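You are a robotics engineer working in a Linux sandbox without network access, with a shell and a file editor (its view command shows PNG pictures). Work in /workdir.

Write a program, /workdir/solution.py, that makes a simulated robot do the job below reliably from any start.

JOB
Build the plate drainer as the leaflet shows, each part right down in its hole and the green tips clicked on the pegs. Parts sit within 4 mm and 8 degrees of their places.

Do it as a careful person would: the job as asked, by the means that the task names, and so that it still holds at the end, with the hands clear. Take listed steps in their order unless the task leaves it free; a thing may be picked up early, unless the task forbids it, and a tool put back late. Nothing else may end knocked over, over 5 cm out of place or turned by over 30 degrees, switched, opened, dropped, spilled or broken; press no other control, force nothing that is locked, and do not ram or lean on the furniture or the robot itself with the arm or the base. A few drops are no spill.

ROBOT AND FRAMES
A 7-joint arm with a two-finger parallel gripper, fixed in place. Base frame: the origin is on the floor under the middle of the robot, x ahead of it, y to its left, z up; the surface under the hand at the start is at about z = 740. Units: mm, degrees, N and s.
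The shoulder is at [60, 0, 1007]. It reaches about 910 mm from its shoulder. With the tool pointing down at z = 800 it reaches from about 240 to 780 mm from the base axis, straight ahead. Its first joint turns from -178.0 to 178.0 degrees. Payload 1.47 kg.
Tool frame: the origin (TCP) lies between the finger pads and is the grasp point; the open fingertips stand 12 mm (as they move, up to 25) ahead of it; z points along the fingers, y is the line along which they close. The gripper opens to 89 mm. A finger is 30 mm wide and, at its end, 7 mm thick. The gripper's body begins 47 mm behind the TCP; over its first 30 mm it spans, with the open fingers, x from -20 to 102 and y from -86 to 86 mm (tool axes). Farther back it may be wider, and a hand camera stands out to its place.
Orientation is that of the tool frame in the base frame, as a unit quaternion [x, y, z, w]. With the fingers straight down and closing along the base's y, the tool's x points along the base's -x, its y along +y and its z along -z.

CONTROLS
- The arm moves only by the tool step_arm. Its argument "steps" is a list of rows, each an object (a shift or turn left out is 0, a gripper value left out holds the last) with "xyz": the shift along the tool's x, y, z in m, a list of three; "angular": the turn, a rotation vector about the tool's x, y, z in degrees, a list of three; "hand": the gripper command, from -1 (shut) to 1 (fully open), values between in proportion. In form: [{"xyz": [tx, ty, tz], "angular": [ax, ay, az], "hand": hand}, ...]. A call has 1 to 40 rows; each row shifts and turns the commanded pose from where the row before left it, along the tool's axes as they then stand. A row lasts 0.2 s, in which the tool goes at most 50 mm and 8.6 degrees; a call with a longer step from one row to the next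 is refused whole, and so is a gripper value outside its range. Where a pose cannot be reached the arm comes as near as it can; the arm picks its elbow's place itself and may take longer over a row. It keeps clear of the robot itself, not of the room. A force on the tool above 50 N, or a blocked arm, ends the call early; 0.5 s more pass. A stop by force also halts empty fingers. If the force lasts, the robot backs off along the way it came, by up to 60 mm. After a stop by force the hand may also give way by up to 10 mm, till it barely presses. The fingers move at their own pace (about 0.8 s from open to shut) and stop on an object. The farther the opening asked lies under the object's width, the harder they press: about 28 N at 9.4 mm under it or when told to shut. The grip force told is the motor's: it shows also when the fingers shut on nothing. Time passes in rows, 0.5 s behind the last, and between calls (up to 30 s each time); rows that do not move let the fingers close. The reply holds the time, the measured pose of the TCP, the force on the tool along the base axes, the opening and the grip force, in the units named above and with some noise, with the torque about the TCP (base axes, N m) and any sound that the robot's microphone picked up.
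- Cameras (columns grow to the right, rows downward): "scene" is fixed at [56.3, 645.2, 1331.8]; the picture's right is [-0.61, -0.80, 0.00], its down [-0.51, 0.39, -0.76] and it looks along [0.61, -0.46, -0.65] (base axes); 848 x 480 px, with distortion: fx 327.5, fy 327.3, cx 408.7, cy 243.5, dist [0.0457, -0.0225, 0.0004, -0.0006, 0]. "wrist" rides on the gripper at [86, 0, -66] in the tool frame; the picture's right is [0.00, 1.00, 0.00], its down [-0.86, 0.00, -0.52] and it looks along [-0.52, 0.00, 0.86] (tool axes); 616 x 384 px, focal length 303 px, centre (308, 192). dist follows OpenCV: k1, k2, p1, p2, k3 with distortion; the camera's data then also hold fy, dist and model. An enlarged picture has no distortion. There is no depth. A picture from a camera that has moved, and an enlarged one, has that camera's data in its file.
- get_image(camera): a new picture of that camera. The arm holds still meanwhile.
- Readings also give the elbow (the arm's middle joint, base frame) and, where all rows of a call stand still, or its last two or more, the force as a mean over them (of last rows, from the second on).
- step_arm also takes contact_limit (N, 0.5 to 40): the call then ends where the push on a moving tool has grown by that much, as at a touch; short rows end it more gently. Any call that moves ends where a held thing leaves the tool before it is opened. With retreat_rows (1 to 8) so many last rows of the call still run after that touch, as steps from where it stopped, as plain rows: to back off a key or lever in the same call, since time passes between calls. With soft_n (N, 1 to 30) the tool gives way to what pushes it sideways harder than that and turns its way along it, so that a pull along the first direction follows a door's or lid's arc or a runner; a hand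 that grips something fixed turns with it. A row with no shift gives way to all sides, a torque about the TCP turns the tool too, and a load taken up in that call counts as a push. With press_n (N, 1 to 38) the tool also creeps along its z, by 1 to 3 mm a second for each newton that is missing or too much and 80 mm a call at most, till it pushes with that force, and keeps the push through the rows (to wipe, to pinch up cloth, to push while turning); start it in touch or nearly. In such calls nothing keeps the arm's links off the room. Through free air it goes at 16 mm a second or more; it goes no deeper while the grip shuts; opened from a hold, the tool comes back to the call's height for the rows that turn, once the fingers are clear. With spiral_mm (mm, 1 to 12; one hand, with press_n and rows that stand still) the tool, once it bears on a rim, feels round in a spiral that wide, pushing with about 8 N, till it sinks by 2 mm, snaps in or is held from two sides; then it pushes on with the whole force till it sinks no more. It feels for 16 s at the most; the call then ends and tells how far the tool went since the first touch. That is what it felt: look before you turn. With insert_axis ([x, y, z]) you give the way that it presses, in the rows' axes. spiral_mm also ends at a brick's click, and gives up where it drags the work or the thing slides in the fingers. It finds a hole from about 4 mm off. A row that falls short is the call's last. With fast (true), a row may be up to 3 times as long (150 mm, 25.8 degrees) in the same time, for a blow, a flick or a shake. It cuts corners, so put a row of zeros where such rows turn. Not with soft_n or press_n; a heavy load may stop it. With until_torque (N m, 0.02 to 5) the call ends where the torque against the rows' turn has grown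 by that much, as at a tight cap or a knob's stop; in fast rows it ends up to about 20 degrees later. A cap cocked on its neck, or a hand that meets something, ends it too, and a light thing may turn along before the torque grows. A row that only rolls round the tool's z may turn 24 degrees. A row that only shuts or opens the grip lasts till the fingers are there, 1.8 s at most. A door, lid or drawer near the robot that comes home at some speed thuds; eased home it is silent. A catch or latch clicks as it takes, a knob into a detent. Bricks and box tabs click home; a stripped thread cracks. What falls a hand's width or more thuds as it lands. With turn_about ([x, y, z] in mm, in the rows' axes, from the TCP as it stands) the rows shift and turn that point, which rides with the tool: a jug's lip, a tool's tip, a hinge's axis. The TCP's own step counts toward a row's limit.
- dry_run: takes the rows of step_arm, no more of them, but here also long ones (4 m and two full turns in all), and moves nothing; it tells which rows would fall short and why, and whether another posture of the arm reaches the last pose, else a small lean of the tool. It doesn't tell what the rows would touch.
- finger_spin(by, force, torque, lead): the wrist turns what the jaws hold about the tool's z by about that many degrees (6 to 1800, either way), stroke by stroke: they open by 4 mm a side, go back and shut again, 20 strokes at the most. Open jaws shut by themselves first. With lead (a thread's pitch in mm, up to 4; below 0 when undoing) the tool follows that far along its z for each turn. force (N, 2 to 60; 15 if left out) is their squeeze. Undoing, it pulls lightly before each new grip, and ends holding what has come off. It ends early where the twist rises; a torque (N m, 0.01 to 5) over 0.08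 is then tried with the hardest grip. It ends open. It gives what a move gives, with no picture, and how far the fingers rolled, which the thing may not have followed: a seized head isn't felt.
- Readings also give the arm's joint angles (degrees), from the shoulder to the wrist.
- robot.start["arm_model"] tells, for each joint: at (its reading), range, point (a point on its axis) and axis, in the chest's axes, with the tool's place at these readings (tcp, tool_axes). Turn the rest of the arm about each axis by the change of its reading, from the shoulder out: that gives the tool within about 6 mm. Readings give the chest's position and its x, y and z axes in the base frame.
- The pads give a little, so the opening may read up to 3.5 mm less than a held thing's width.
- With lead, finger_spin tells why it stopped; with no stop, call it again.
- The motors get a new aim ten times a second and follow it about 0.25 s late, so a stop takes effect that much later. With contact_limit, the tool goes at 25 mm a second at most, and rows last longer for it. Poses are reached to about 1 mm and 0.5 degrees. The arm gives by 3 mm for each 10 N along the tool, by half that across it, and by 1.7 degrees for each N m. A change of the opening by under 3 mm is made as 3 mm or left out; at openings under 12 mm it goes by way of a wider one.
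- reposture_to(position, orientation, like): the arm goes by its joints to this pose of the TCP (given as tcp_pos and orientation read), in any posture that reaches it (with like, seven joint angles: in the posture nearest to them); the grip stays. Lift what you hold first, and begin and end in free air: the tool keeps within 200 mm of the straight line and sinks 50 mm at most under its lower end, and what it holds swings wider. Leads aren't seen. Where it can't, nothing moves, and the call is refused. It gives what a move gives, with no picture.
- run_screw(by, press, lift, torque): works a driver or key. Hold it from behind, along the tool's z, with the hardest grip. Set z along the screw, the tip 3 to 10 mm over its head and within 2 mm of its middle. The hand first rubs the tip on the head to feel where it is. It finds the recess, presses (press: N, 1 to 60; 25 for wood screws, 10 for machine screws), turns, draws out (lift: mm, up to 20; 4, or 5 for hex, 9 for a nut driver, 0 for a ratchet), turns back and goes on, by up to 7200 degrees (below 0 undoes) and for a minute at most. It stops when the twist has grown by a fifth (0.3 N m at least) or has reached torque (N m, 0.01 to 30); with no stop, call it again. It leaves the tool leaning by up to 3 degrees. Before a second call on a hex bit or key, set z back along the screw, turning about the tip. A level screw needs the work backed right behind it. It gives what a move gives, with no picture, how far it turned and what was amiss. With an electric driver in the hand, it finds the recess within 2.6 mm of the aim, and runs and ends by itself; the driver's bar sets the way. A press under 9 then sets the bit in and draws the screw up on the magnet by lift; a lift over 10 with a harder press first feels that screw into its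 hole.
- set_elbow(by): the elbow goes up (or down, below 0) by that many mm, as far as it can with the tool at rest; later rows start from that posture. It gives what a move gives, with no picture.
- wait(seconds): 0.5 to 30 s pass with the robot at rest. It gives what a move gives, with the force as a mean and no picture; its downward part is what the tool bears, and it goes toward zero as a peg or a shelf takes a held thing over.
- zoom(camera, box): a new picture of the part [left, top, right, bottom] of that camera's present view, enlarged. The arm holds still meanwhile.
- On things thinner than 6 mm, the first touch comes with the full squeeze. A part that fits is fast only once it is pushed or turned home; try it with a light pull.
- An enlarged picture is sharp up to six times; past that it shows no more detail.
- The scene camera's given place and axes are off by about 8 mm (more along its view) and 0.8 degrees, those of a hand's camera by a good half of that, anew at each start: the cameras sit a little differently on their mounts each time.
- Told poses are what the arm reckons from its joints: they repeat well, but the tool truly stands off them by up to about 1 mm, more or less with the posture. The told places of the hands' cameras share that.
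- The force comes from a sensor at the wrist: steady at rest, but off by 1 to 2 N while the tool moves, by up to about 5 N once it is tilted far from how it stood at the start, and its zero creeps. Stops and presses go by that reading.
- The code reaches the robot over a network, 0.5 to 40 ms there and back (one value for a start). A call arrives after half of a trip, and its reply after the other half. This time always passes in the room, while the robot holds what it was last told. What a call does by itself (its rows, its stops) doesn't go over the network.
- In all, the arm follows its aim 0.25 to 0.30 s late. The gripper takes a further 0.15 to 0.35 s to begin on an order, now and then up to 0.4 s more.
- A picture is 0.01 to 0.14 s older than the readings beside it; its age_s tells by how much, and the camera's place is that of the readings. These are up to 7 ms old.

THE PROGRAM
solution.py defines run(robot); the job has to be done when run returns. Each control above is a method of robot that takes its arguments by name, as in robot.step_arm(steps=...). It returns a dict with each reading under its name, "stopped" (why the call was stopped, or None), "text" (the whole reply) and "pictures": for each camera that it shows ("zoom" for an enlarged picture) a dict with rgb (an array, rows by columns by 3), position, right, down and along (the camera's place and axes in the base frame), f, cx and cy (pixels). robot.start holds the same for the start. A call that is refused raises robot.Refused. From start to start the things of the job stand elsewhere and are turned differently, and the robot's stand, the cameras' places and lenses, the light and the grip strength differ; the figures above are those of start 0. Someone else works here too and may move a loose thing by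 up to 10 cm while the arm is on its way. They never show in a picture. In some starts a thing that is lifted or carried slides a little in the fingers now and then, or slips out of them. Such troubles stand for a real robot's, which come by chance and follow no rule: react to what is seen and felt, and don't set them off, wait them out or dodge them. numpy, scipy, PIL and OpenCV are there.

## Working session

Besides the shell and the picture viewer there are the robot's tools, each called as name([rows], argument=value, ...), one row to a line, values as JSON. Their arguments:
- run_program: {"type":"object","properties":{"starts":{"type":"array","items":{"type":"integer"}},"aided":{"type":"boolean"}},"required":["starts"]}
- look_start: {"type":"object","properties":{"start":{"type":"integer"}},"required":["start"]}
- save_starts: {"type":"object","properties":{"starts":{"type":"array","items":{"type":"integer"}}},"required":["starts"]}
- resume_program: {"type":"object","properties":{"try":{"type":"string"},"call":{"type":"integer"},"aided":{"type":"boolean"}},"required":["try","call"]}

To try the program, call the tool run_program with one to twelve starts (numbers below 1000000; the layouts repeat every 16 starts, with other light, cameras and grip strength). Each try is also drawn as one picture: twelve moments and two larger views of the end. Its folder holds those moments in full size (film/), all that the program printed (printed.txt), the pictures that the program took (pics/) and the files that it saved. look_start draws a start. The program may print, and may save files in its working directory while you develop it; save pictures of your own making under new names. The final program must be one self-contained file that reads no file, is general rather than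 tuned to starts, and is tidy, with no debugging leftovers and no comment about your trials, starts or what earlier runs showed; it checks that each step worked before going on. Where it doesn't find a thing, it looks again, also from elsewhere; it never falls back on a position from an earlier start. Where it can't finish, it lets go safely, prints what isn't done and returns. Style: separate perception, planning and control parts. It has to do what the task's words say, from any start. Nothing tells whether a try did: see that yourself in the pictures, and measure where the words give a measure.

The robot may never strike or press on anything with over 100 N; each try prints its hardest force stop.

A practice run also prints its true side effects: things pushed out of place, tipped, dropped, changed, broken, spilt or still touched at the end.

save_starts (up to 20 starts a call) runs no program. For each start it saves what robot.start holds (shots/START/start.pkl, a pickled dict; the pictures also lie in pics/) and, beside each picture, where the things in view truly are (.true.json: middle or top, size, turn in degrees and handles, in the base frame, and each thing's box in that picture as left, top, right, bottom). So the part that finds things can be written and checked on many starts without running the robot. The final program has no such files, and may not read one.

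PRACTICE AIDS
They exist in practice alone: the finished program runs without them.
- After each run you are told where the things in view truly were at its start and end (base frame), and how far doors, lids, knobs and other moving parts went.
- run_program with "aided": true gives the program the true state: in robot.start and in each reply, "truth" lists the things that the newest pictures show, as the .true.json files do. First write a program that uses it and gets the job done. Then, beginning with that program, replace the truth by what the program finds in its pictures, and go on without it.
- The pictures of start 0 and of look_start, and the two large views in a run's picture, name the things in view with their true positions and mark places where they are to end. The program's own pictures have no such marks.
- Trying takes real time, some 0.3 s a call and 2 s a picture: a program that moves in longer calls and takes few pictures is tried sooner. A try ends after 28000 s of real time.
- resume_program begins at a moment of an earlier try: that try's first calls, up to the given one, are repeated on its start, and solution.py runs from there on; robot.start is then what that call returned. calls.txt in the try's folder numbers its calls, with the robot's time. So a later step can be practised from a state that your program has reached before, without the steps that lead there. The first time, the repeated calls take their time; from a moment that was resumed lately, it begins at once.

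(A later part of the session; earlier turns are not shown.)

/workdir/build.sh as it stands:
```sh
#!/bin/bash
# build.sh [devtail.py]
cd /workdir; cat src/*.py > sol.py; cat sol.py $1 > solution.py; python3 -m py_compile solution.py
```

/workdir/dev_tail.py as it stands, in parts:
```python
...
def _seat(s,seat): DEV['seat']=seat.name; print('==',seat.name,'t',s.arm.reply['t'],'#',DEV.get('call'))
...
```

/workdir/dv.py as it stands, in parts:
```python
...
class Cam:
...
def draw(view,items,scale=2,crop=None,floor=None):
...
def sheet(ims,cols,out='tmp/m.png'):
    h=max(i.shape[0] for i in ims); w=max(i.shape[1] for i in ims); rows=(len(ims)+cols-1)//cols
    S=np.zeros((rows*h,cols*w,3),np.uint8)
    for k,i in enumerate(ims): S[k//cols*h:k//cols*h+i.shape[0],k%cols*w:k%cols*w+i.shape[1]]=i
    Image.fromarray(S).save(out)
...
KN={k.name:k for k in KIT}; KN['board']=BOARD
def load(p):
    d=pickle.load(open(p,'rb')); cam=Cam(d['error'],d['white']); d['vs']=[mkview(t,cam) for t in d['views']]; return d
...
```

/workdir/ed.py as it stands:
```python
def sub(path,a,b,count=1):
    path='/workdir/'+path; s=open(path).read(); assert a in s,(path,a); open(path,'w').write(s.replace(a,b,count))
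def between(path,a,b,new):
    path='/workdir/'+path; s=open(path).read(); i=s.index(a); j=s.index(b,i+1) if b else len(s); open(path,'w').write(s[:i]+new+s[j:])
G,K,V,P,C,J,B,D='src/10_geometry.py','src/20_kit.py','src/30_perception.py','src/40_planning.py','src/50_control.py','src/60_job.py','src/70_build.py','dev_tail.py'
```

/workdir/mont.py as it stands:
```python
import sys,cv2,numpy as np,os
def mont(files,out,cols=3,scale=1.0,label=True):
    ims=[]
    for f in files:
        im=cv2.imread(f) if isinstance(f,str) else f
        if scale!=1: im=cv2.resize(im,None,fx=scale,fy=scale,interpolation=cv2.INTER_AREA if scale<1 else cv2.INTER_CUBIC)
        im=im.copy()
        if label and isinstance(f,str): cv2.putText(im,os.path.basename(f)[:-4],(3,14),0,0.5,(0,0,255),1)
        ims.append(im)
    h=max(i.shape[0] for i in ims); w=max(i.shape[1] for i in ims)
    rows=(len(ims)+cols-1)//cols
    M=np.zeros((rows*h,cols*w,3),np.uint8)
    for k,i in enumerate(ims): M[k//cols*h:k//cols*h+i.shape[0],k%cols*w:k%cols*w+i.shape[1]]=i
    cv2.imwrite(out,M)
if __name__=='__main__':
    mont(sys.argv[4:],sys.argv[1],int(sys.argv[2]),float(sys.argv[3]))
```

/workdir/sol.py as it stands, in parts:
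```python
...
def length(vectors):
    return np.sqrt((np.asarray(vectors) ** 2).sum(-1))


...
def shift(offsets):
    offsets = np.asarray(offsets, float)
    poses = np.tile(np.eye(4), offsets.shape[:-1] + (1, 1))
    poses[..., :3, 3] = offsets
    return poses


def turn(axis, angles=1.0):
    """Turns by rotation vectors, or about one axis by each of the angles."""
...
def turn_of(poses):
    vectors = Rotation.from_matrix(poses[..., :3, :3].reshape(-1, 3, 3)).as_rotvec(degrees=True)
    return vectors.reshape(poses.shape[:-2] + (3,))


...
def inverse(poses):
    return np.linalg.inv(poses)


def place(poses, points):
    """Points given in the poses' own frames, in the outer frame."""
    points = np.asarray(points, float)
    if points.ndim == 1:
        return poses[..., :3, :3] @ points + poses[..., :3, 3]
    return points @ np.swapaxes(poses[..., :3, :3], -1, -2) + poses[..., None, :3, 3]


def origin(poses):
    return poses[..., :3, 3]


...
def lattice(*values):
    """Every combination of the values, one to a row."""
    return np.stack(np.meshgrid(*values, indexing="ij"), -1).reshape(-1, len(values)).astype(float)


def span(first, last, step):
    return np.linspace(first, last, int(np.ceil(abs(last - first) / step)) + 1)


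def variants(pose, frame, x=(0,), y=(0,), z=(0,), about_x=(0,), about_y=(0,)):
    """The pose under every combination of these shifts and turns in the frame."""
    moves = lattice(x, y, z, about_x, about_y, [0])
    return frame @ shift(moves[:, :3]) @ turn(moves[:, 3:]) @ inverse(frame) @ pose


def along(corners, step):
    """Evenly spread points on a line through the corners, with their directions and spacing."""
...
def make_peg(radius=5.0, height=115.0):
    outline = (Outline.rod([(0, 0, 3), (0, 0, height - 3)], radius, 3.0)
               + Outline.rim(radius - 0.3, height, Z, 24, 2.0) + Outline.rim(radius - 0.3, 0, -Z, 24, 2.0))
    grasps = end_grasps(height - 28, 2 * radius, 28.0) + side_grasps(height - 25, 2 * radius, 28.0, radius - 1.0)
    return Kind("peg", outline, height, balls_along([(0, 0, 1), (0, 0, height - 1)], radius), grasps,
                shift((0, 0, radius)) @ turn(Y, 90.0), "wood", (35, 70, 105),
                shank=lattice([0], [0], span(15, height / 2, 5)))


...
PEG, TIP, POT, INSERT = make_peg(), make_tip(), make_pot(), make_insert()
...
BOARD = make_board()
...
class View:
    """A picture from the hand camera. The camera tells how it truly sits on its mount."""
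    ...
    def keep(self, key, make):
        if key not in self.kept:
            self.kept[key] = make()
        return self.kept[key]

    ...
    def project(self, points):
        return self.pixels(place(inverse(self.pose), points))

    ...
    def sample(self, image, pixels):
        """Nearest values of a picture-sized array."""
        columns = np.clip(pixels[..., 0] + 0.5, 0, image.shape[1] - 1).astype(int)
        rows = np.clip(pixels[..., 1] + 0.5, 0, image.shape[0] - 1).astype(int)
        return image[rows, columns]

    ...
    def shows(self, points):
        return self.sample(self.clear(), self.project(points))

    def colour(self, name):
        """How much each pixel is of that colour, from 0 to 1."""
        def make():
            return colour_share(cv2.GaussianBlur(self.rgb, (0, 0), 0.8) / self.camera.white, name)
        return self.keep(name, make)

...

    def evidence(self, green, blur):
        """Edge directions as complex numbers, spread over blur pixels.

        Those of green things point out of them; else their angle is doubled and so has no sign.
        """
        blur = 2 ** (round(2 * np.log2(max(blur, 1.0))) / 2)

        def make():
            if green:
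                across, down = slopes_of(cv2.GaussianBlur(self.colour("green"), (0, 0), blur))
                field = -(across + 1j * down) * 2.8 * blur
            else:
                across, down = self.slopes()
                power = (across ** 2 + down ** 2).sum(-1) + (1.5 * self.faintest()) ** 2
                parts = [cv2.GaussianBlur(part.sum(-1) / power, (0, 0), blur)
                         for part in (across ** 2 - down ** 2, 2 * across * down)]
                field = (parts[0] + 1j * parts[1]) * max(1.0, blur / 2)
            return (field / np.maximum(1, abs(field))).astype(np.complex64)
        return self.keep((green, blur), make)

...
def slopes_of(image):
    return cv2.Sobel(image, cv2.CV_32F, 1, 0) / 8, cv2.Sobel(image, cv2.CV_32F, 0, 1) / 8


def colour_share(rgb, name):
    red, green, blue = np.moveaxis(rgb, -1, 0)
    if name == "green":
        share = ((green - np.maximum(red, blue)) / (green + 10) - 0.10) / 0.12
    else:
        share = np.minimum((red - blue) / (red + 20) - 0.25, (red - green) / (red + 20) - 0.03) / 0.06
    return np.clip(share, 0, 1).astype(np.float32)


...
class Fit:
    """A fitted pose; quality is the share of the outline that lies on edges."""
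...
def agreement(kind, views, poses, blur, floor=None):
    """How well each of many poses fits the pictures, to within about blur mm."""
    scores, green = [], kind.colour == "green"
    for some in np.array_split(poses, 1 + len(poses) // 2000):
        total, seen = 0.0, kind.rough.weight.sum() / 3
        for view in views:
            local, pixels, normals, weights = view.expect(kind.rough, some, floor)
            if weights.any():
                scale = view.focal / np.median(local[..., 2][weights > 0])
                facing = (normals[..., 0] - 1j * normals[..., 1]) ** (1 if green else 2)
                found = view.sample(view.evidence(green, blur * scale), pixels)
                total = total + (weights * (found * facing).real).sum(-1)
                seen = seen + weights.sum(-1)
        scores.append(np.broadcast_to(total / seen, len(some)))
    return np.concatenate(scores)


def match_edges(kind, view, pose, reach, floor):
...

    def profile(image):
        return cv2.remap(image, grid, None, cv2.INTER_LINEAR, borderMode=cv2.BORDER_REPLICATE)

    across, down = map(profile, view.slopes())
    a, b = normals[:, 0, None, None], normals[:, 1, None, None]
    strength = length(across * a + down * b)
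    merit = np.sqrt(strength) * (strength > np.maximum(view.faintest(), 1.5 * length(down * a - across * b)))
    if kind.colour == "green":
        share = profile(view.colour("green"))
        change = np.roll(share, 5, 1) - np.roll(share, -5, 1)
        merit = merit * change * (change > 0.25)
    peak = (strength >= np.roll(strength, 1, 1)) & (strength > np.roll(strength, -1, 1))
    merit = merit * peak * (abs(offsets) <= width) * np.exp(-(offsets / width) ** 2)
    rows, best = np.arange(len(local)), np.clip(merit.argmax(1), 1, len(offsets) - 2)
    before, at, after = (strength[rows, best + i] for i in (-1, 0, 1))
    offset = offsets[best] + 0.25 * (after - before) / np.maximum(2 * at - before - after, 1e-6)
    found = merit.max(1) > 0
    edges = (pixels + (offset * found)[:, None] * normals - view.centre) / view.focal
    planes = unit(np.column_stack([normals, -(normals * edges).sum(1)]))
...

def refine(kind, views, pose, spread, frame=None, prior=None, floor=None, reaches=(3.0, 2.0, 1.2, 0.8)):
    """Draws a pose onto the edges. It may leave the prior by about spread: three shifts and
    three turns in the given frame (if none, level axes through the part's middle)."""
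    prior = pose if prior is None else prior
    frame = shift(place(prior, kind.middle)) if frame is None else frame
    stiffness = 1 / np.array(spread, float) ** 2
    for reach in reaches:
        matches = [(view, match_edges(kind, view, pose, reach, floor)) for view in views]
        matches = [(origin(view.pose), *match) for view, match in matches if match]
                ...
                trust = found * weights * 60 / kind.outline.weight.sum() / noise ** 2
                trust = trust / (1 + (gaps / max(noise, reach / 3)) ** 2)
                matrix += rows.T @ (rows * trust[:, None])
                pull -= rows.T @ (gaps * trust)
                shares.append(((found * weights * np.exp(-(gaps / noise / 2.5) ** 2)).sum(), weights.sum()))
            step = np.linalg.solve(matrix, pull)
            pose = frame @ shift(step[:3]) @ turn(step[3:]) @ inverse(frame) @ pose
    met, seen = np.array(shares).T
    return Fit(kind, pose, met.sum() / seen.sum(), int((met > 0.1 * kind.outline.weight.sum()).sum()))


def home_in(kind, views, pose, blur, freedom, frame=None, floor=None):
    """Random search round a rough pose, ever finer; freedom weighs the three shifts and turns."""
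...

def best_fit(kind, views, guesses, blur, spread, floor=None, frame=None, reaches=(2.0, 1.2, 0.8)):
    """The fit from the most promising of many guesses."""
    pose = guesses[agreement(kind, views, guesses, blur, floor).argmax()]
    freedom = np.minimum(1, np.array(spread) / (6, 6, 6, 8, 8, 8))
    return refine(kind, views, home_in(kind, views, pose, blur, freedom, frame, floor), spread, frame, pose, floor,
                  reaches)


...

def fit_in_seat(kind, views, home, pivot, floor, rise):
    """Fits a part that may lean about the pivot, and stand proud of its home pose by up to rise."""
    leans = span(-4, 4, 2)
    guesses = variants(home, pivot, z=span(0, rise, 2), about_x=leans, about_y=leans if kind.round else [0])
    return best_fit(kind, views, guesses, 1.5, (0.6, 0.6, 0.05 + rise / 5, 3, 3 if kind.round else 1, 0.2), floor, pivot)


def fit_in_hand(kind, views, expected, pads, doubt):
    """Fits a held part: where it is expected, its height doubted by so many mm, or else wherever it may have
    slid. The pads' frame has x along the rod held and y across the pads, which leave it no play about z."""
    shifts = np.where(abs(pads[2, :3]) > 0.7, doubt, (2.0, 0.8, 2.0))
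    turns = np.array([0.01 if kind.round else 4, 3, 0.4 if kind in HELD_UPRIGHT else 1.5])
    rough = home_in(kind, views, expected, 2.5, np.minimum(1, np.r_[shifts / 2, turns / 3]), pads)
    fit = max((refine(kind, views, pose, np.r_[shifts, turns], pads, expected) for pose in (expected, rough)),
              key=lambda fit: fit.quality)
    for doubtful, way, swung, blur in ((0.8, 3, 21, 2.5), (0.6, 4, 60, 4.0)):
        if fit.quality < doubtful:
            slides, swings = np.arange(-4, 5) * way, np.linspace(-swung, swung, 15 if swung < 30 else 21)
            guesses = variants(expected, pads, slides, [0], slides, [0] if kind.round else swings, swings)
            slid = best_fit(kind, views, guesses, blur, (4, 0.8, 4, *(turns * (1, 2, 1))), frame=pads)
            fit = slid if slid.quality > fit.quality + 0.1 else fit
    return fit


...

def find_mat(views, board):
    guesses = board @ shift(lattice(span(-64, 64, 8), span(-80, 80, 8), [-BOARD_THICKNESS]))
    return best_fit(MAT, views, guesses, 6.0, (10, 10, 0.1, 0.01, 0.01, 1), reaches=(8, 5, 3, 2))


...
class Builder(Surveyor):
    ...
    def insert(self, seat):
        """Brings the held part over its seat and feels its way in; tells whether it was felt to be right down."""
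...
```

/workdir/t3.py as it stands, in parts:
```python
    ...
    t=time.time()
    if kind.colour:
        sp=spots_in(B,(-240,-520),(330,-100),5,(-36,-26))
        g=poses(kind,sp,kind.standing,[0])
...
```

```bash
cd /workdir && python3 mont.py tmp/m.png 2 0.6 runs/020_start2/o017_peg3_check0.jpg runs/020_start2/o031_tip3_seat0.jpg runs/020_start2/o008_peg2_inspect0.jpg runs/020_start12/o003_peg1_inspect0.jpg; ls runs/020_start12 | head -14 | tr '\n' ' '; grep -i "board\|side eff\|pushed" runs/020_start2/printed.txt | head
```

```text
calls.txt film film.png log.txt o001_peg1_pick.pkl o001_peg1_pick0.jpg o002_peg1_hunt.pkl o002_peg1_hunt0.jpg o002_peg1_hunt1.jpg o002_peg1_hunt2.jpg o003_peg1_inspect.pkl o003_peg1_inspect0.jpg o003_peg1_inspect1.jpg o004_peg1_pick.pkl 
```

View /workdir/tmp/m.png

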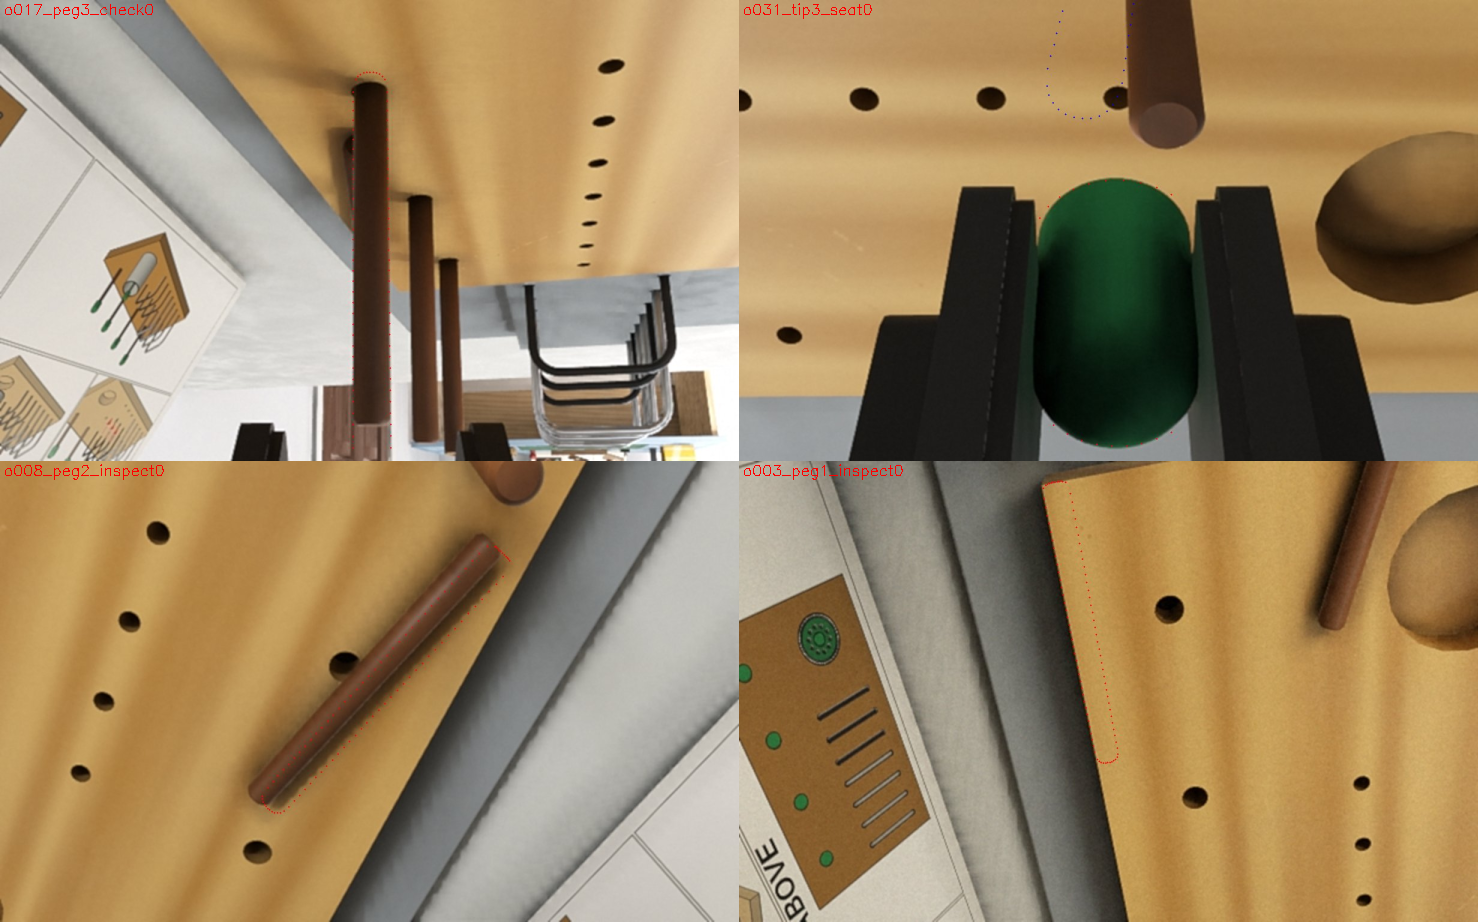

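```bash
cd /workdir && cat > t21.py <<'E'
from dv import *
for run in sorted(glob.glob('runs/01[678]_*')+glob.glob('runs/020_*')):
    P=[];Bd=[];S=[]
    for f in glob.glob(run+'/o*_peg*_check.pkl')+glob.glob(run+'/o*_peg*_pick.pkl')+glob.glob(run+'/o*_peg*_seat.pkl'):
        d=load(f)
        for v in d['vs']:
            rgb=cv2.GaussianBlur(v.rgb,(0,0),.8)/v.camera.white
            pts=place(d['items'][0][1],lattice([0],[0],span(30,105,8))); ok=v.shows(pts)
            P+=list(v.sample(rgb,v.project(pts))[ok])
            pts=place(d['board'],lattice(span(-100,50,25),span(-70,160,23),[0])); ok=v.shows(pts)&(place(inverse(v.pose),pts)[:,2]>20)
            Bd+=list(v.sample(rgb,v.project(pts))[ok])
    def st(A):
        A=np.array(A); r,g,b=A.T; h=(r-g)/(r-b+3); s=(r-b)/(r+20)
        return '%s hue %s sat %s'%(np.median(A,0).round(),np.percentile(h,[5,25,50,75,95]).round(2),np.percentile(s,[5,50]).round(2))
    if P: print(run[5:],'peg',st(P),'| board',st(Bd))
E
python3 t21.py
```

```text
016_start0 peg [83. 50. 27.] hue [0.49 0.55 0.57 0.58 0.6 ] sat [0.25 0.53] | board [206. 171. 116.] hue [0.33 0.35 0.37 0.39 0.43] sat [0.35 0.4 ]
016_start10 peg [85. 52. 31.] hue [0.5  0.57 0.58 0.59 0.6 ] sat [0.27 0.52] | board [212. 172. 102.] hue [0.31 0.33 0.36 0.38 0.51] sat [0.36 0.46]
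016_start8 peg [81. 52. 34.] hue [0.5  0.57 0.58 0.58 0.59] sat [0.24 0.49] | board [236. 198. 134.] hue [0.21 0.35 0.38 0.41 0.58] sat [0.24 0.38]
016_start9 peg [80. 50. 32.] hue [0.54 0.56 0.57 0.58 0.61] sat [0.32 0.5 ] | board [216. 178. 117.] hue [0.31 0.34 0.37 0.39 0.56] sat [0.29 0.42]
017_start11 peg [107.  65.  36.] hue [0.54 0.55 0.56 0.58 0.59] sat [0.3  0.54] | board [215. 172. 101.] hue [0.32 0.34 0.36 0.38 0.4 ] sat [0.42 0.48]
017_start12 peg [91. 53. 27.] hue [0.5  0.55 0.56 0.57 0.59] sat [0.3  0.56] | board [179. 144.  87.] hue [0.33 0.35 0.37 0.39 0.41] sat [0.39 0.47]
017_start13 peg [77. 47. 26.] hue [0.49 0.55 0.57 0.58 0.59] sat [0.25 0.51] | board [214. 181. 126.] hue [0.33 0.36 0.37 0.39 0.47] sat [0.33 0.37]
017_start14 peg [82. 51. 31.] hue [0.53 0.57 0.58 0.59 0.6 ] sat [0.28 0.49] | board [225. 199. 148.] hue [0.25 0.28 0.32 0.35 0.58] sat [0.17 0.3 ]
018_start1 peg [116.  69.  37.] hue [0.55 0.56 0.57 0.58 0.61] sat [0.4  0.57] | board [190. 147.  83.] hue [0.34 0.38 0.39 0.4  0.4 ] sat [0.45 0.51]
018_start15 peg [76. 48. 30.] hue [0.49 0.55 0.57 0.58 0.6 ] sat [0.27 0.48] | board [224. 192. 137.] hue [0.31 0.33 0.36 0.38 0.55] sat [0.2  0.36]
018_start2 peg [61. 38. 23.] hue [0.49 0.55 0.57 0.58 0.6 ] sat [0.24 0.47] | board [188. 155. 104.] hue [0.35 0.37 0.4  0.42 0.54] sat [0.31 0.4 ]
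018_start3 peg [89. 57. 35.] hue [0.51 0.57 0.58 0.59 0.6 ] sat [0.27 0.5 ] | board [241. 214. 152.] hue [-0.03  0.16  0.29  0.36  0.58] sat [0.17 0.32]
018_start30 peg [77. 47. 28.] hue [0.52 0.56 0.58 0.58 0.6 ] sat [0.28 0.49] | board [221. 191. 140.] hue [0.28 0.33 0.37 0.39 0.57] sat [0.24 0.32]
018_start4 peg [71. 46. 30.] hue [0.49 0.56 0.57 0.58 0.6 ] sat [0.22 0.45] | board [215. 180. 123.] hue [0.33 0.35 0.38 0.41 0.57] sat [0.24 0.38]
018_start5 peg [84. 53. 34.] hue [0.52 0.55 0.56 0.58 0.59] sat [0.29 0.5 ] | board [223. 190. 127.] hue [0.31 0.33 0.36 0.38 0.56] sat [0.24 0.39]
018_start6 peg [124.  76.  43.] hue [0.54 0.55 0.56 0.58 0.58] sat [0.33 0.56] | board [225. 182. 106.] hue [0.28 0.34 0.36 0.37 0.38] sat [0.4  0.49]
020_start12 peg [84. 49. 29.] hue [0.36 0.51 0.55 0.58 0.6 ] sat [0.29 0.49] | board [185. 151. 100.] hue [0.33 0.36 0.38 0.4  0.55] sat [0.35 0.42]
020_start14 peg [77. 48. 31.] hue [0.4  0.56 0.58 0.59 0.61] sat [0.27 0.47] | board [210. 177. 120.] hue [0.29 0.32 0.35 0.37 0.47] sat [0.25 0.39]
020_start2 peg [62. 39. 26.] hue [0.42 0.54 0.57 0.59 0.6 ] sat [0.22 0.44] | board [189. 152. 102.] hue [0.36 0.38 0.4  0.42 0.47] sat [0.3  0.41]
020_start5 peg [74. 48. 32.] hue [0.4  0.53 0.57 0.58 0.6 ] sat [0.22 0.46] | board [214. 180. 122.] hue [0.31 0.34 0.36 0.39 0.57] sat [0.25 0.38]
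```

```bash
cd /workdir && cat > t22.py <<'E'
from dv import *
ims=[]
for f,i in (('020_start2/o008_peg2_inspect',0),('020_start2/o008_peg2_inspect',1),('020_start2/o017_peg3_check',0),('020_start12/o002_peg1_hunt',0),('020_start14/o002_peg1_hunt',1),('020_start2/o031_tip3_seat',0)):
    d=load('runs/'+f+'.pkl'); v=d['vs'][i]
    r,g,b=np.moveaxis(cv2.GaussianBlur(v.rgb,(0,0),.8)/v.camera.white,-1,0)
    sh=np.clip(np.minimum(((r-b)/(r+20)-0.17)/0.06,((r-g)/(abs(r-b)+3)-0.44)/0.08),0,1)
    im=draw(v,[(KN[n],p,(255,0,0)) for n,p in d['items'][:1]],1)
    ims+= [im,np.repeat((sh*255).astype(np.uint8)[...,None],3,-1)]
sheet([cv2.resize(i,None,fx=.62,fy=.62,interpolation=cv2.INTER_AREA) for i in ims],4)
E
python3 t22.py
```

```text
(no output)
```

View /workdir/tmp/m.png

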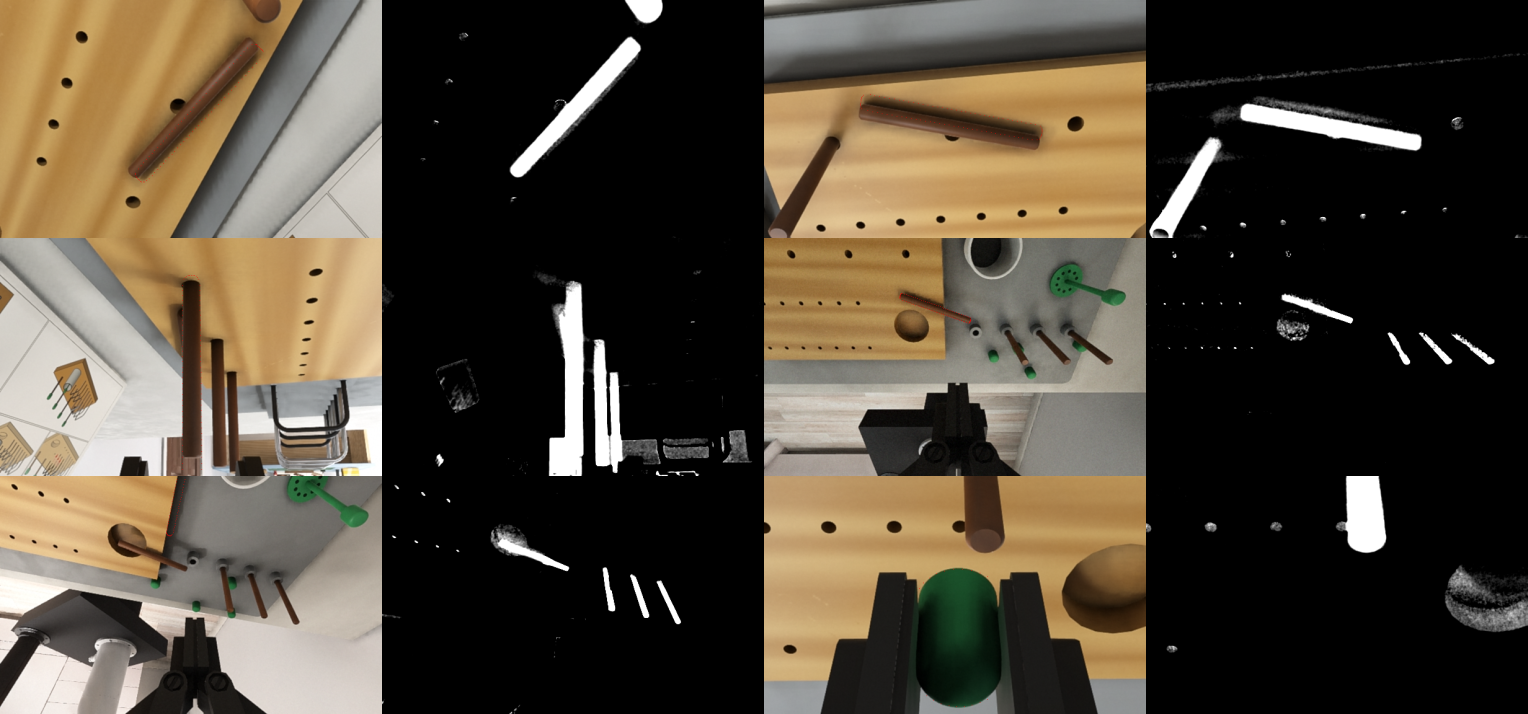

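```bash
cd /workdir && cp sol.py tmp/sol_old.py && cp -r src tmp/src_020 && python3 - <<'E'
from ed import *
sub(V,'''    if name == "green":
        share = ((green - np.maximum(red, blue)) / (green + 10) - 0.10) / 0.12
    else:''','''    if name == "green":
        share = ((green - np.maximum(red, blue)) / (green + 10) - 0.10) / 0.12
    elif name == "brown":
        share = np.minimum(((red - blue) / (red + 20) - 0.17) / 0.06, ((red - green) / (abs(red - blue) + 3) - 0.45) / 0.08)
    else:''')
sub(V,'def evidence(self, green, blur):','def evidence(self, colour, blur):')
sub(V,'Those of green things point out of them;','Those of a colour point out of it;')
sub(V,'''            if green:
                across, down = slopes_of(cv2.GaussianBlur(self.colour("green"), (0, 0), blur))''','''            if colour:
                across, down = slopes_of(cv2.GaussianBlur(self.colour(colour), (0, 0), blur))''')
sub(V,'return self.keep((green, blur), make)','return self.keep((colour, blur), make)')
sub(V,'scores, green = [], kind.colour == "green"','scores = []')
sub(V,'** (1 if green else 2)','** (1 if kind.colour else 2)')
sub(V,'view.evidence(green, blur * scale)','view.evidence(kind.colour, blur * scale)')
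sub(V,'''    if kind.colour == "green":
        share = profile(view.colour("green"))''','''    if kind.colour:
        share = profile(view.colour(kind.colour))''')
sub(K,'"wood", (35, 70, 105)','"brown", (35, 70, 105)')
E
./build.sh; cat > t23.py <<'E'
from dv import *
sys.path.insert(0,'tmp'); import sol_old as O
def oviews(d):
    return [O.View(dict(rgb=rgb,right=t[:3,0],down=t[:3,1],along=t[:3,2],position=t[:3,3],f=f,cx=c[0]+.5,cy=c[1]+.5),Cam(d['error'],d['white']),op) for rgb,t,f,c,op in d['views']]
R={}
for run in sorted(glob.glob('runs/01[678]_*')+glob.glob('runs/020_*')):
    for f in sorted(glob.glob(run+'/o*_peg*_seat.pkl')+glob.glob(run+'/o*_tip*_seat.pkl')+glob.glob(run+'/o*_peg*_pick.pkl')):
        d=load(f); vo=oviews(d)
        if 'tip' in f:
            p=d['items'][1][1]; kw=dict(spread=(0.7,0.7,0.3,1.5,1.5,0.01),frame=shift(origin(p)),floor=d['board'][2,3]); pt=115*Z; tag='host'
        elif 'seat' in f:
            p=d['items'][0][1]; kw=dict(spread=(.8,.8,1,1,1,.01),frame=shift(place(p,95*Z))); pt=0*Z; tag='hand'
        else:
            p=d['items'][0][1]; kw=dict(spread=(3,3,.4,.7,.7,.01),floor=p[2,3]+16 if p[2,2]>.9 else None); pt=95*Z; tag='pick'
        a=O.refine(O.PEG,vo,p,**kw); b=refine(PEG,d['vs'],p,**kw)
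        dd=place(b.pose,pt)-place(a.pose,pt); R.setdefault(tag,[]).append((a.quality,b.quality,length(dd[:2]),dd[2]))
        if length(dd)>.5 or b.quality<.7: print(f[5:],round(a.quality,2),round(b.quality,2),dd)
for k,v in R.items(): print(k,len(v),np.percentile(v,[2,10,50,90,98],axis=0).T.round(2).tolist())
E
python3 t23.py
```

```text
016_start0/o011_peg4_seat.pkl 0.92 0.67 [-0.01  0.22 -0.42]
016_start9/o011_peg4_seat.pkl 0.96 0.67 [-0.17 -0.13 -0.31]
017_start14/o018_tip1_seat.pkl 0.65 0.67 [-1.    0.26 -0.04]
017_start14/o019_tip1_seat.pkl 0.74 0.62 [-0.12  0.01 -0.01]
017_start14/o020_tip1_seat.pkl 0.56 0.61 [-3.66  0.82 -0.27]
017_start14/o021_tip1_seat.pkl 0.5 0.46 [-1.04  0.3  -0.05]
017_start14/o022_tip1_seat.pkl 0.44 0.43 [-1.63  0.55 -0.08]
018_start15/o005_peg2_seat.pkl 0.94 0.55 [-0.22 -0.24 -0.48]
018_start15/o011_peg4_seat.pkl 0.96 0.68 [-0.17 -0.12 -0.33]
018_start2/o023_tip4_seat.pkl 0.98 0.67 [ 0.02 -0.29 -0.07]
018_start3/o008_peg3_seat.pkl 0.94 0.68 [-0.2  -0.02 -0.37]
020_start14/o017_peg3_pick.pkl 0.75 0.02 [-1.44 -2.45  0.03]
020_start14/o020_peg3_pick.pkl 0.82 0.83 [-0.27  0.05 -0.47]
020_start14/o023_peg4_pick.pkl 0.81 0.0 [-1.05  1.34 -0.33]
020_start2/o016_peg3_seat.pkl 0.82 0.6 [ 0.3  -0.45  0.18]
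020_start2/o031_tip3_seat.pkl 0.26 0.0 [-0.18 -0.25  0.01]
020_start2/o055_tip3_seat.pkl 0.9 0.6 [ 0.06 -0.06 -0.02]
020_start5/o011_peg3_seat.pkl 0.93 0.61 [ 0.94 -0.18 -0.54]
020_start5/o013_peg4_pick.pkl 0.61 0.0 [ 0.61  0.02 -0.01]
020_start5/o017_peg4_pick.pkl 0.63 0.03 [-2.66  1.98 -0.13]
020_start5/o036_tip4_seat.pkl 0.24 0.0 [ 0.41 -0.39  0.  ]
pick 90 [[0.73, 0.89, 0.94, 0.96, 0.97], [0.02, 0.78, 0.85, 0.89, 0.92], [0.0, 0.0, 0.01, 0.09, 1.95], [-0.17, -0.02, -0.0, 0.01, 0.03]]
hand 79 [[0.85, 0.91, 0.95, 0.97, 0.97], [0.61, 0.7, 0.84, 0.91, 0.94], [0.0, 0.01, 0.11, 0.24, 0.43], [-0.44, -0.34, -0.16, -0.01, 0.01]]
host 81 [[0.37, 0.89, 0.96, 0.98, 0.98], [0.26, 0.67, 0.95, 0.97, 0.98], [0.0, 0.0, 0.0, 0.14, 1.34], [-0.07, -0.01, 0.0, 0.0, 0.0]]
```

```bash
cd /workdir && python3 - <<'E'
from ed import *
sub(V,'''        change = np.roll(share, 5, 1) - np.roll(share, -5, 1)
''','''        # Holes and shadows in the board are brown too, so brown beyond an edge does not speak against it.
        change = np.roll(share, 5, 1) - np.roll(share, -5, 1) * (kind.colour != "brown")
''')
E
./build.sh; python3 t23.py
```

```text
016_start0/o011_peg4_seat.pkl 0.92 0.65 [ 0.04  0.56 -0.38]
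016_start9/o005_peg2_seat.pkl 0.95 0.72 [-0.09 -0.27 -0.45]
016_start9/o011_peg4_seat.pkl 0.96 0.69 [-0.22 -0.16 -0.42]
017_start14/o018_tip1_seat.pkl 0.65 0.65 [0. 0. 0.]
017_start14/o020_tip1_seat.pkl 0.56 0.59 [ 1.14 -0.21  0.08]
017_start14/o021_tip1_seat.pkl 0.5 0.5 [0. 0. 0.]
017_start14/o022_tip1_seat.pkl 0.44 0.44 [0. 0. 0.]
018_start15/o005_peg2_seat.pkl 0.94 0.64 [-0.19 -0.19 -0.38]
018_start15/o011_peg4_seat.pkl 0.96 0.69 [-0.21 -0.18 -0.36]
018_start2/o023_tip4_seat.pkl 0.98 0.67 [ 0.02 -0.29 -0.07]
018_start3/o005_peg2_seat.pkl 0.94 0.76 [-0.34 -0.16 -0.4 ]
018_start3/o008_peg3_seat.pkl 0.94 0.69 [-0.41 -0.06 -0.44]
018_start30/o008_peg3_seat.pkl 0.96 0.76 [-0.95  0.23  0.32]
020_start14/o017_peg3_pick.pkl 0.75 0.02 [ 0.58 -0.64  0.04]
020_start14/o023_peg4_pick.pkl 0.81 0.0 [-1.05  1.34 -0.33]
020_start2/o031_tip3_seat.pkl 0.26 0.15 [ 0.63 -1.56  0.15]
020_start2/o055_tip3_seat.pkl 0.9 0.6 [ 0.05 -0.05 -0.02]
020_start5/o013_peg4_pick.pkl 0.61 0.0 [ 0.61  0.02 -0.01]
020_start5/o017_peg4_pick.pkl 0.63 0.36 [-1.18  1.48 -0.18]
020_start5/o036_tip4_seat.pkl 0.24 0.08 [-0.55 -1.86  0.14]
pick 90 [[0.73, 0.89, 0.94, 0.96, 0.97], [0.02, 0.77, 0.85, 0.9, 0.92], [0.0, 0.0, 0.01, 0.04, 1.05], [-0.21, -0.02, -0.0, 0.0, 0.01]]
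hand 79 [[0.85, 0.91, 0.95, 0.97, 0.97], [0.67, 0.73, 0.84, 0.9, 0.94], [0.0, 0.02, 0.12, 0.27, 0.47], [-0.43, -0.37, -0.15, -0.01, 0.01]]
host 81 [[0.37, 0.89, 0.96, 0.98, 0.98], [0.32, 0.73, 0.96, 0.97, 0.98], [0.0, 0.0, 0.0, 0.06, 1.37], [-0.02, -0.0, 0.0, 0.0, 0.1]]
```

```bash
cd /workdir && cat > t22.py <<'E'
from dv import *
ims=[]
for f,i in (('018_start15/o005_peg2_seat',0),('018_start15/o005_peg2_seat',1),('018_start2/o023_tip4_seat',0),('020_start2/o055_tip3_seat',0)):
    d=load('runs/'+f+'.pkl'); v=d['vs'][i]
    ims+= [draw(v,[],1),np.repeat((v.colour('brown')*255).astype(np.uint8)[...,None],3,-1)]
sheet([cv2.resize(i,None,fx=.6,fy=.6,interpolation=cv2.INTER_AREA) for i in ims],4)
E
python3 t22.py
```

```text
(no output)
```

View /workdir/tmp/m.png

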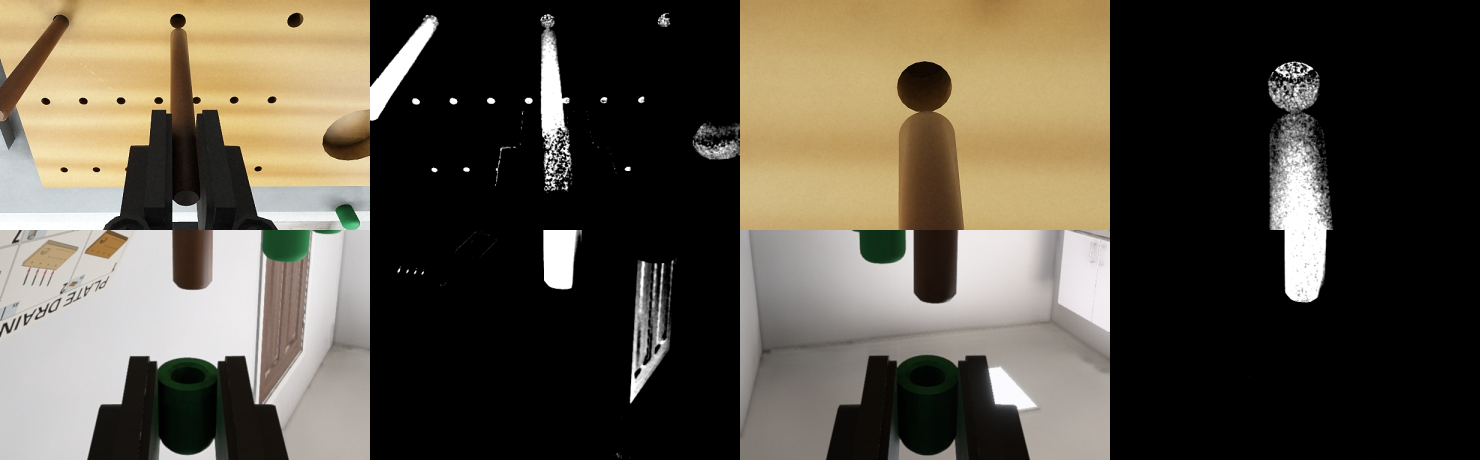

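```bash
cd /workdir && python3 - <<'E'
from ed import *
between(V,'''    if kind.colour:
        share = profile''','''        merit = merit * change''','''    if kind.colour == "green":
        share = profile(view.colour("green"))
        change = np.roll(share, 5, 1) - np.roll(share, -5, 1)
''')
sub(V,'''def refine(kind''','''def colour_support(kind, views, pose):
    """Up to 1 as the pictures show the kind's colour along the part's axis."""
    if not kind.colour:
        return 1.0
    points = place(pose, along(kind.marks, 4.0)[0])
    shares = np.concatenate([view.sample(view.colour(kind.colour), view.project(points))[view.shows(points)]
                             for view in views])
    return min(1.0, (shares.sum() + 0.5) / (0.5 * len(shares) + 0.5))


def refine(kind''')
sub(V,'''    return Fit(kind, pose, met.sum() / seen.sum(), int((met > 0.1 * kind.outline.weight.sum()).sum()))''',
'''    quality = met.sum() / seen.sum() * colour_support(kind, views, pose)
    return Fit(kind, pose, quality, int((met > 0.1 * kind.outline.weight.sum()).sum()))''')
E
./build.sh; python3 t23.py; cat > t24.py <<'E'
from dv import *
R={}
for f in sorted(glob.glob('runs/01[678]_*/o*_[sp][ei]*.pkl')+glob.glob('runs/01[678]_*/o*_check.pkl')):
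    if not any(k in f for k in('_tip','_insert','_peg')): continue
    d=load(f); n,p=d['items'][0]
    if KN[n].colour: c=colour_support(KN[n],d['vs'],p); R.setdefault(n+f[-9:],[]).append(c); c<.9 and print(f,c)
for k,v in R.items(): print(k,len(v),np.percentile(v,[0,2,10]))
E
python3 t24.py
```

```text
017_start14/o018_tip1_seat.pkl 0.65 0.65 [0. 0. 0.]
017_start14/o020_tip1_seat.pkl 0.56 0.56 [0. 0. 0.]
017_start14/o021_tip1_seat.pkl 0.5 0.5 [0. 0. 0.]
017_start14/o022_tip1_seat.pkl 0.44 0.44 [0. 0. 0.]
020_start14/o017_peg3_pick.pkl 0.75 0.06 [0. 0. 0.]
020_start14/o023_peg4_pick.pkl 0.81 0.04 [0. 0. 0.]
020_start2/o031_tip3_seat.pkl 0.26 0.06 [0. 0. 0.]
020_start5/o013_peg4_pick.pkl 0.61 0.03 [0. 0. 0.]
020_start5/o017_peg4_pick.pkl 0.63 0.14 [0. 0. 0.]
020_start5/o036_tip4_seat.pkl 0.24 0.04 [0. 0. 0.]
pick 90 [[0.73, 0.89, 0.94, 0.96, 0.97], [0.06, 0.89, 0.94, 0.96, 0.97], [0.0, 0.0, 0.0, 0.0, 0.0], [0.0, 0.0, 0.0, 0.0, 0.0]]
hand 79 [[0.85, 0.91, 0.95, 0.97, 0.97], [0.85, 0.91, 0.95, 0.97, 0.97], [0.0, 0.0, 0.0, 0.0, 0.0], [0.0, 0.0, 0.0, 0.0, 0.0]]
host 81 [[0.37, 0.89, 0.96, 0.98, 0.98], [0.29, 0.89, 0.96, 0.98, 0.98], [0.0, 0.0, 0.0, 0.0, 0.0], [0.0, 0.0, 0.0, 0.0, 0.0]]
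runs/016_start10/o056_insert_check.pkl 0.7037037
peg_pick.pkl 64 [1. 1. 1.]
peg_seat.pkl 65 [1. 1. 1.]
pegcheck.pkl 128 [1. 1. 1.]
tip_pick.pkl 67 [1. 1. 1.]
tip_seat.pkl 66 [1. 1. 1.]
tipcheck.pkl 68 [1. 1. 1.]
insert_pick.pkl 16 [1. 1. 1.]
insert_seat.pkl 16 [1. 1. 1.]
insertcheck.pkl 11 [0.7  0.76 1.  ]
```

```bash
cd /workdir && cat runs/01[678]_*/log.txt | awk '/^==/{s=$2} /mouth q/{print s,$3}' | python3 -c "
import sys,numpy as np
R={}
for l in sys.stdin: a,b=l.split(); R.setdefault(a,[]).append(float(b))
for k,v in R.items(): print(k,len(v),np.percentile(v,[0,3,10,50]).round(2))"
python3 - <<'E'
from ed import *
# ---- perception
sub(V,'''def colour_support(kind, views, pose):''','''def colour_support(kind, views, pose, floor):''')
sub(V,'''    points = place(pose, along(kind.marks, 4.0)[0])
''','''    points = place(pose, along(kind.marks, 4.0)[0])
    points = points[points[:, 2] > (floor or 0)]
''')
sub(V,'colour_support(kind, views, pose)\n    return Fit','colour_support(kind, views, pose, floor)\n    return Fit')
sub(V,'''def best_fit(kind, views, guesses, blur, spread, floor=None, frame=None, reaches=(2.0, 1.2, 0.8)):
    """The fit from the most promising of many guesses."""
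    pose = guesses[agreement(kind, views, guesses, blur, floor).argmax()]
    freedom = np.minimum(1, np.array(spread) / (6, 6, 6, 8, 8, 8))
    return refine(kind, views, home_in(kind, views, pose, blur, freedom, frame, floor), spread, frame, pose, floor,
                  reaches)''','''def best_fit(kind, views, guesses, blur, spread, floor=None, frame=None, prior=None, reaches=(2.0, 1.2, 0.8)):
    """The fit from the most promising of many guesses."""
    guess = guesses[agreement(kind, views, guesses, blur, floor).argmax()]
    pose = home_in(kind, views, guess, blur, np.minimum(1, np.array(spread) / (6, 6, 6, 8, 8, 8)), frame, floor)
    return refine(kind, views, pose, spread, frame, guess if prior is None else prior, floor, reaches)''')
between(V,'def fit_in_seat','def fit_in_hand','''def fit_in_seat(kind, views, home, pivot, floor, rise):
    """Fits a part that may lean about the pivot, and stand proud of its home pose by up to rise."""
    leans = span(-4, 4, 2)
    guesses = variants(home, pivot, z=span(0, rise, 2), about_x=leans, about_y=leans if kind.round else [0])
    spread = (0.7, 0.7, 0.2 + rise / 3, *((1.5, 1.5, 0.01) if kind.round else (3, 1, 0.2)))
    return best_fit(kind, views, guesses, 1.5, spread, floor, pivot, home, (3.0, 2.0, 1.2, 0.8))


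''')
sub(V,'''def find_mat(''','''def find_board_again(views, board):
    """Fits the board, which may have been pushed a little or else a long way."""
    fits = []
    for way, angle, blur in ((12, 4, 2.0), (105, 16, 5.0)):
        moves = lattice(span(-way, way, blur), span(-way, way, blur), [0], span(-angle, angle, blur / 2))
        guesses = board @ shift(moves[:, :3]) @ turn(Z, moves[:, 3])
        fits.append(best_fit(BOARD, views, guesses, blur, (6, 6, 0.1, 0.01, 0.01, 3)))
    return fits[fits[1].quality > fits[0].quality + 0.1]


def find_mat(''')
E
./build.sh; cat > t25.py <<'E'
from dv import *
rng=np.random.default_rng(0); out=[]
for f in sorted(glob.glob('runs/018_*/o*_seat.pkl'))[::3]:
    d=load(f); v=d['vs'][0]
    if v.focal>520: continue
    B=d['board']; big=len(out)%2
    off=shift((*rng.uniform(-1,1,2)*(70 if big else 10),0))@turn(Z,rng.uniform(-1,1)*(10 if big else 3))
    t=time.time(); fit=find_board_again([v],B@off); e=inverse(B)@fit.pose
    q0=refine(BOARD,[v],B@off,(2,2,.7,.01,.01,.1)).quality
    out.append(1); print(f[9:-9],'f %.0f'%v.focal,big,'q %.2f stale %.2f'%(fit.quality,q0),origin(e).round(1),turn_of(e)[2].round(2),'%.1fs'%(time.time()-t))
E
python3 t25.py
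```

```text
peg 65 [0.77 0.78 0.81 0.86]
tip 66 [0.43 0.53 0.89 0.96]
hoop 110 [0.65 0.67 0.7  0.76]
pot 13 [0.33 0.34 0.36 0.54]
insert 16 [0.07 0.22 0.41 0.46]Traceback (most recent call last):
  File "/workdir/t25.py", line 8, in <module>
    t=time.time(); fit=find_board_again([v],B@off); e=inverse(B)@fit.pose
                       ~~~~~~~~~~~~~~~~^^^^^^^^^^^
  File "/workdir/sol.py", line 937, in find_board_again
    return fits[fits[1].quality > fits[0].quality + 0.1]
           ~~~~^^^^^^^^^^^^^^^^^^^^^^^^^^^^^^^^^^^^^^^^^
TypeError: list indices must be integers or slices, not numpy.bool
```

```bash
cd /workdir && python3 - <<'E'
from ed import *
sub(V,'    return fits[fits[1].quality > fits[0].quality + 0.1]','    return fits[1] if fits[1].quality > fits[0].quality + 0.1 else fits[0]')
E
./build.sh; python3 t25.py
```

```text
start1/o027_hoop1 f 406 0 q 0.87 stale 0.18 [-1.1  0.2 -0. ] 0.01 1.3s
start1/o034_hoop3 f 408 1 q 0.30 stale 0.25 [-79.8  43.3  -0. ] 4.42 1.0s
start1/o041_hoop5 f 382 0 q 0.72 stale 0.30 [-1.1 -0.3 -0. ] -0.12 0.9s
start1/o050_pot f 442 1 q 0.21 stale 0.09 [61.2 57.4  0. ] -12.55 0.9s
start15/o032_hoop3 f 401 0 q 0.86 stale 0.16 [-0.5 -0.  -0. ] -0.01 0.9s
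start15/o041_hoop6 f 448 1 q 0.28 stale 0.13 [-54.4  61.4  -0. ] -0.14 0.9s
start2/o008_peg3 f 502 0 q 0.84 stale 0.20 [-0.1 -0.2  0. ] 0.12 0.9s
start2/o026_hoop1 f 393 1 q 0.36 stale 0.21 [-58.5  21.9  -0. ] 0.7 0.9s
start2/o033_hoop3 f 385 0 q 0.73 stale 0.26 [-0.7 -0.4  0. ] 0.06 0.9s
start2/o042_hoop6 f 442 1 q 0.46 stale 0.14 [99.2 -2.4  0. ] -1.2 0.9s
start3/o026_hoop1 f 396 0 q 0.82 stale 0.27 [-0.2 -0.6 -0. ] -0.04 0.9s
start3/o039_hoop3 f 407 1 q 0.33 stale 0.24 [18.1  2.7 -0. ] 0.14 1.0s
start30/o030_hoop2 f 419 0 q 0.85 stale 0.24 [-0.4 -0.   0. ] -0.11 0.9s
start30/o039_hoop5 f 432 1 q 0.19 stale 0.13 [-5.4 14.1  0. ] -4.15 1.2s
start30/o046_hoop7 f 426 0 q 0.73 stale 0.45 [-0.3  0.1  0. ] -0.07 1.0s
start4/o031_hoop2 f 413 1 q 0.25 stale 0.31 [ 40.5 -29.1  -0. ] 4.96 0.9s
start4/o040_hoop5 f 425 0 q 0.72 stale 0.27 [ 0.6 -0.4 -0. ] -0.0 0.9s
start4/o051_pot f 434 1 q 0.17 stale 0.13 [-43.   63.3   0. ] -5.38 0.9s
start5/o005_peg2 f 510 0 q 0.91 stale 0.35 [-0.2 -0.6  0.1] -0.07 0.9s
start5/o032_hoop3 f 401 1 q 0.49 stale 0.22 [-53.2   0.5  -0. ] -0.05 0.9s
start5/o041_hoop6 f 436 0 q 0.46 stale 0.26 [ 0.6 -0.4 -0. ] -0.54 0.9s
start5/o048_pot f 436 1 q 0.17 stale 0.22 [ 11.1 -22.7  -0. ] 4.47 0.9s
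start6/o032_hoop3 f 420 0 q 0.69 stale 0.24 [0.7 1.1 0. ] -0.13 0.9s
start6/o041_hoop6 f 469 1 q 0.28 stale 0.19 [-46.6  20.1   0. ] 5.02 1.0s
```

```bash
cd /workdir && cat > t25.py <<'E'
from dv import *
rng=np.random.default_rng(0)
for f in sorted(glob.glob('runs/02*/o*_hunt.pkl'))[::4]:
    d=load(f); B=d['board']
    if length(place(inverse(B),d['prior'][0])[:2])>220: continue
    off=shift((*rng.uniform(-1,1,2)*70,0))@turn(Z,rng.uniform(-1,1)*10)
    t=time.time(); fit=find_board_again(d['vs'][:2],B@off); e=inverse(B)@fit.pose
    print(f[9:-9],'q %.2f'%(fit.quality),origin(e).round(1),turn_of(e)[2].round(2),'%.1fs'%(time.time()-t))
E
python3 t25.py
```

```text
start12/o002_peg1 q 0.77 [ 0.1 -0.2  0.1] -0.04 1.9s
start14/o015_peg3 q 0.91 [ 0.3 -0.4  0. ] 0.0 1.8s
start14/o154_hoop3 q 0.78 [-0.  -0.2  0. ] 0.07 2.0s
start14/o180_hoop3 q 0.76 [-0.4 -0.4  0.1] -0.02 1.8s
start2/o038_tip3 q 0.85 [ 0.4 -0.   0.1] -0.02 1.8s
start2/o049_tip3 q 0.39 [14.5 -0.2  0. ] -0.62 1.8s
start5/o021_tip1 q 0.88 [-0.2 -0.1 -0. ] -0.02 1.9s
```

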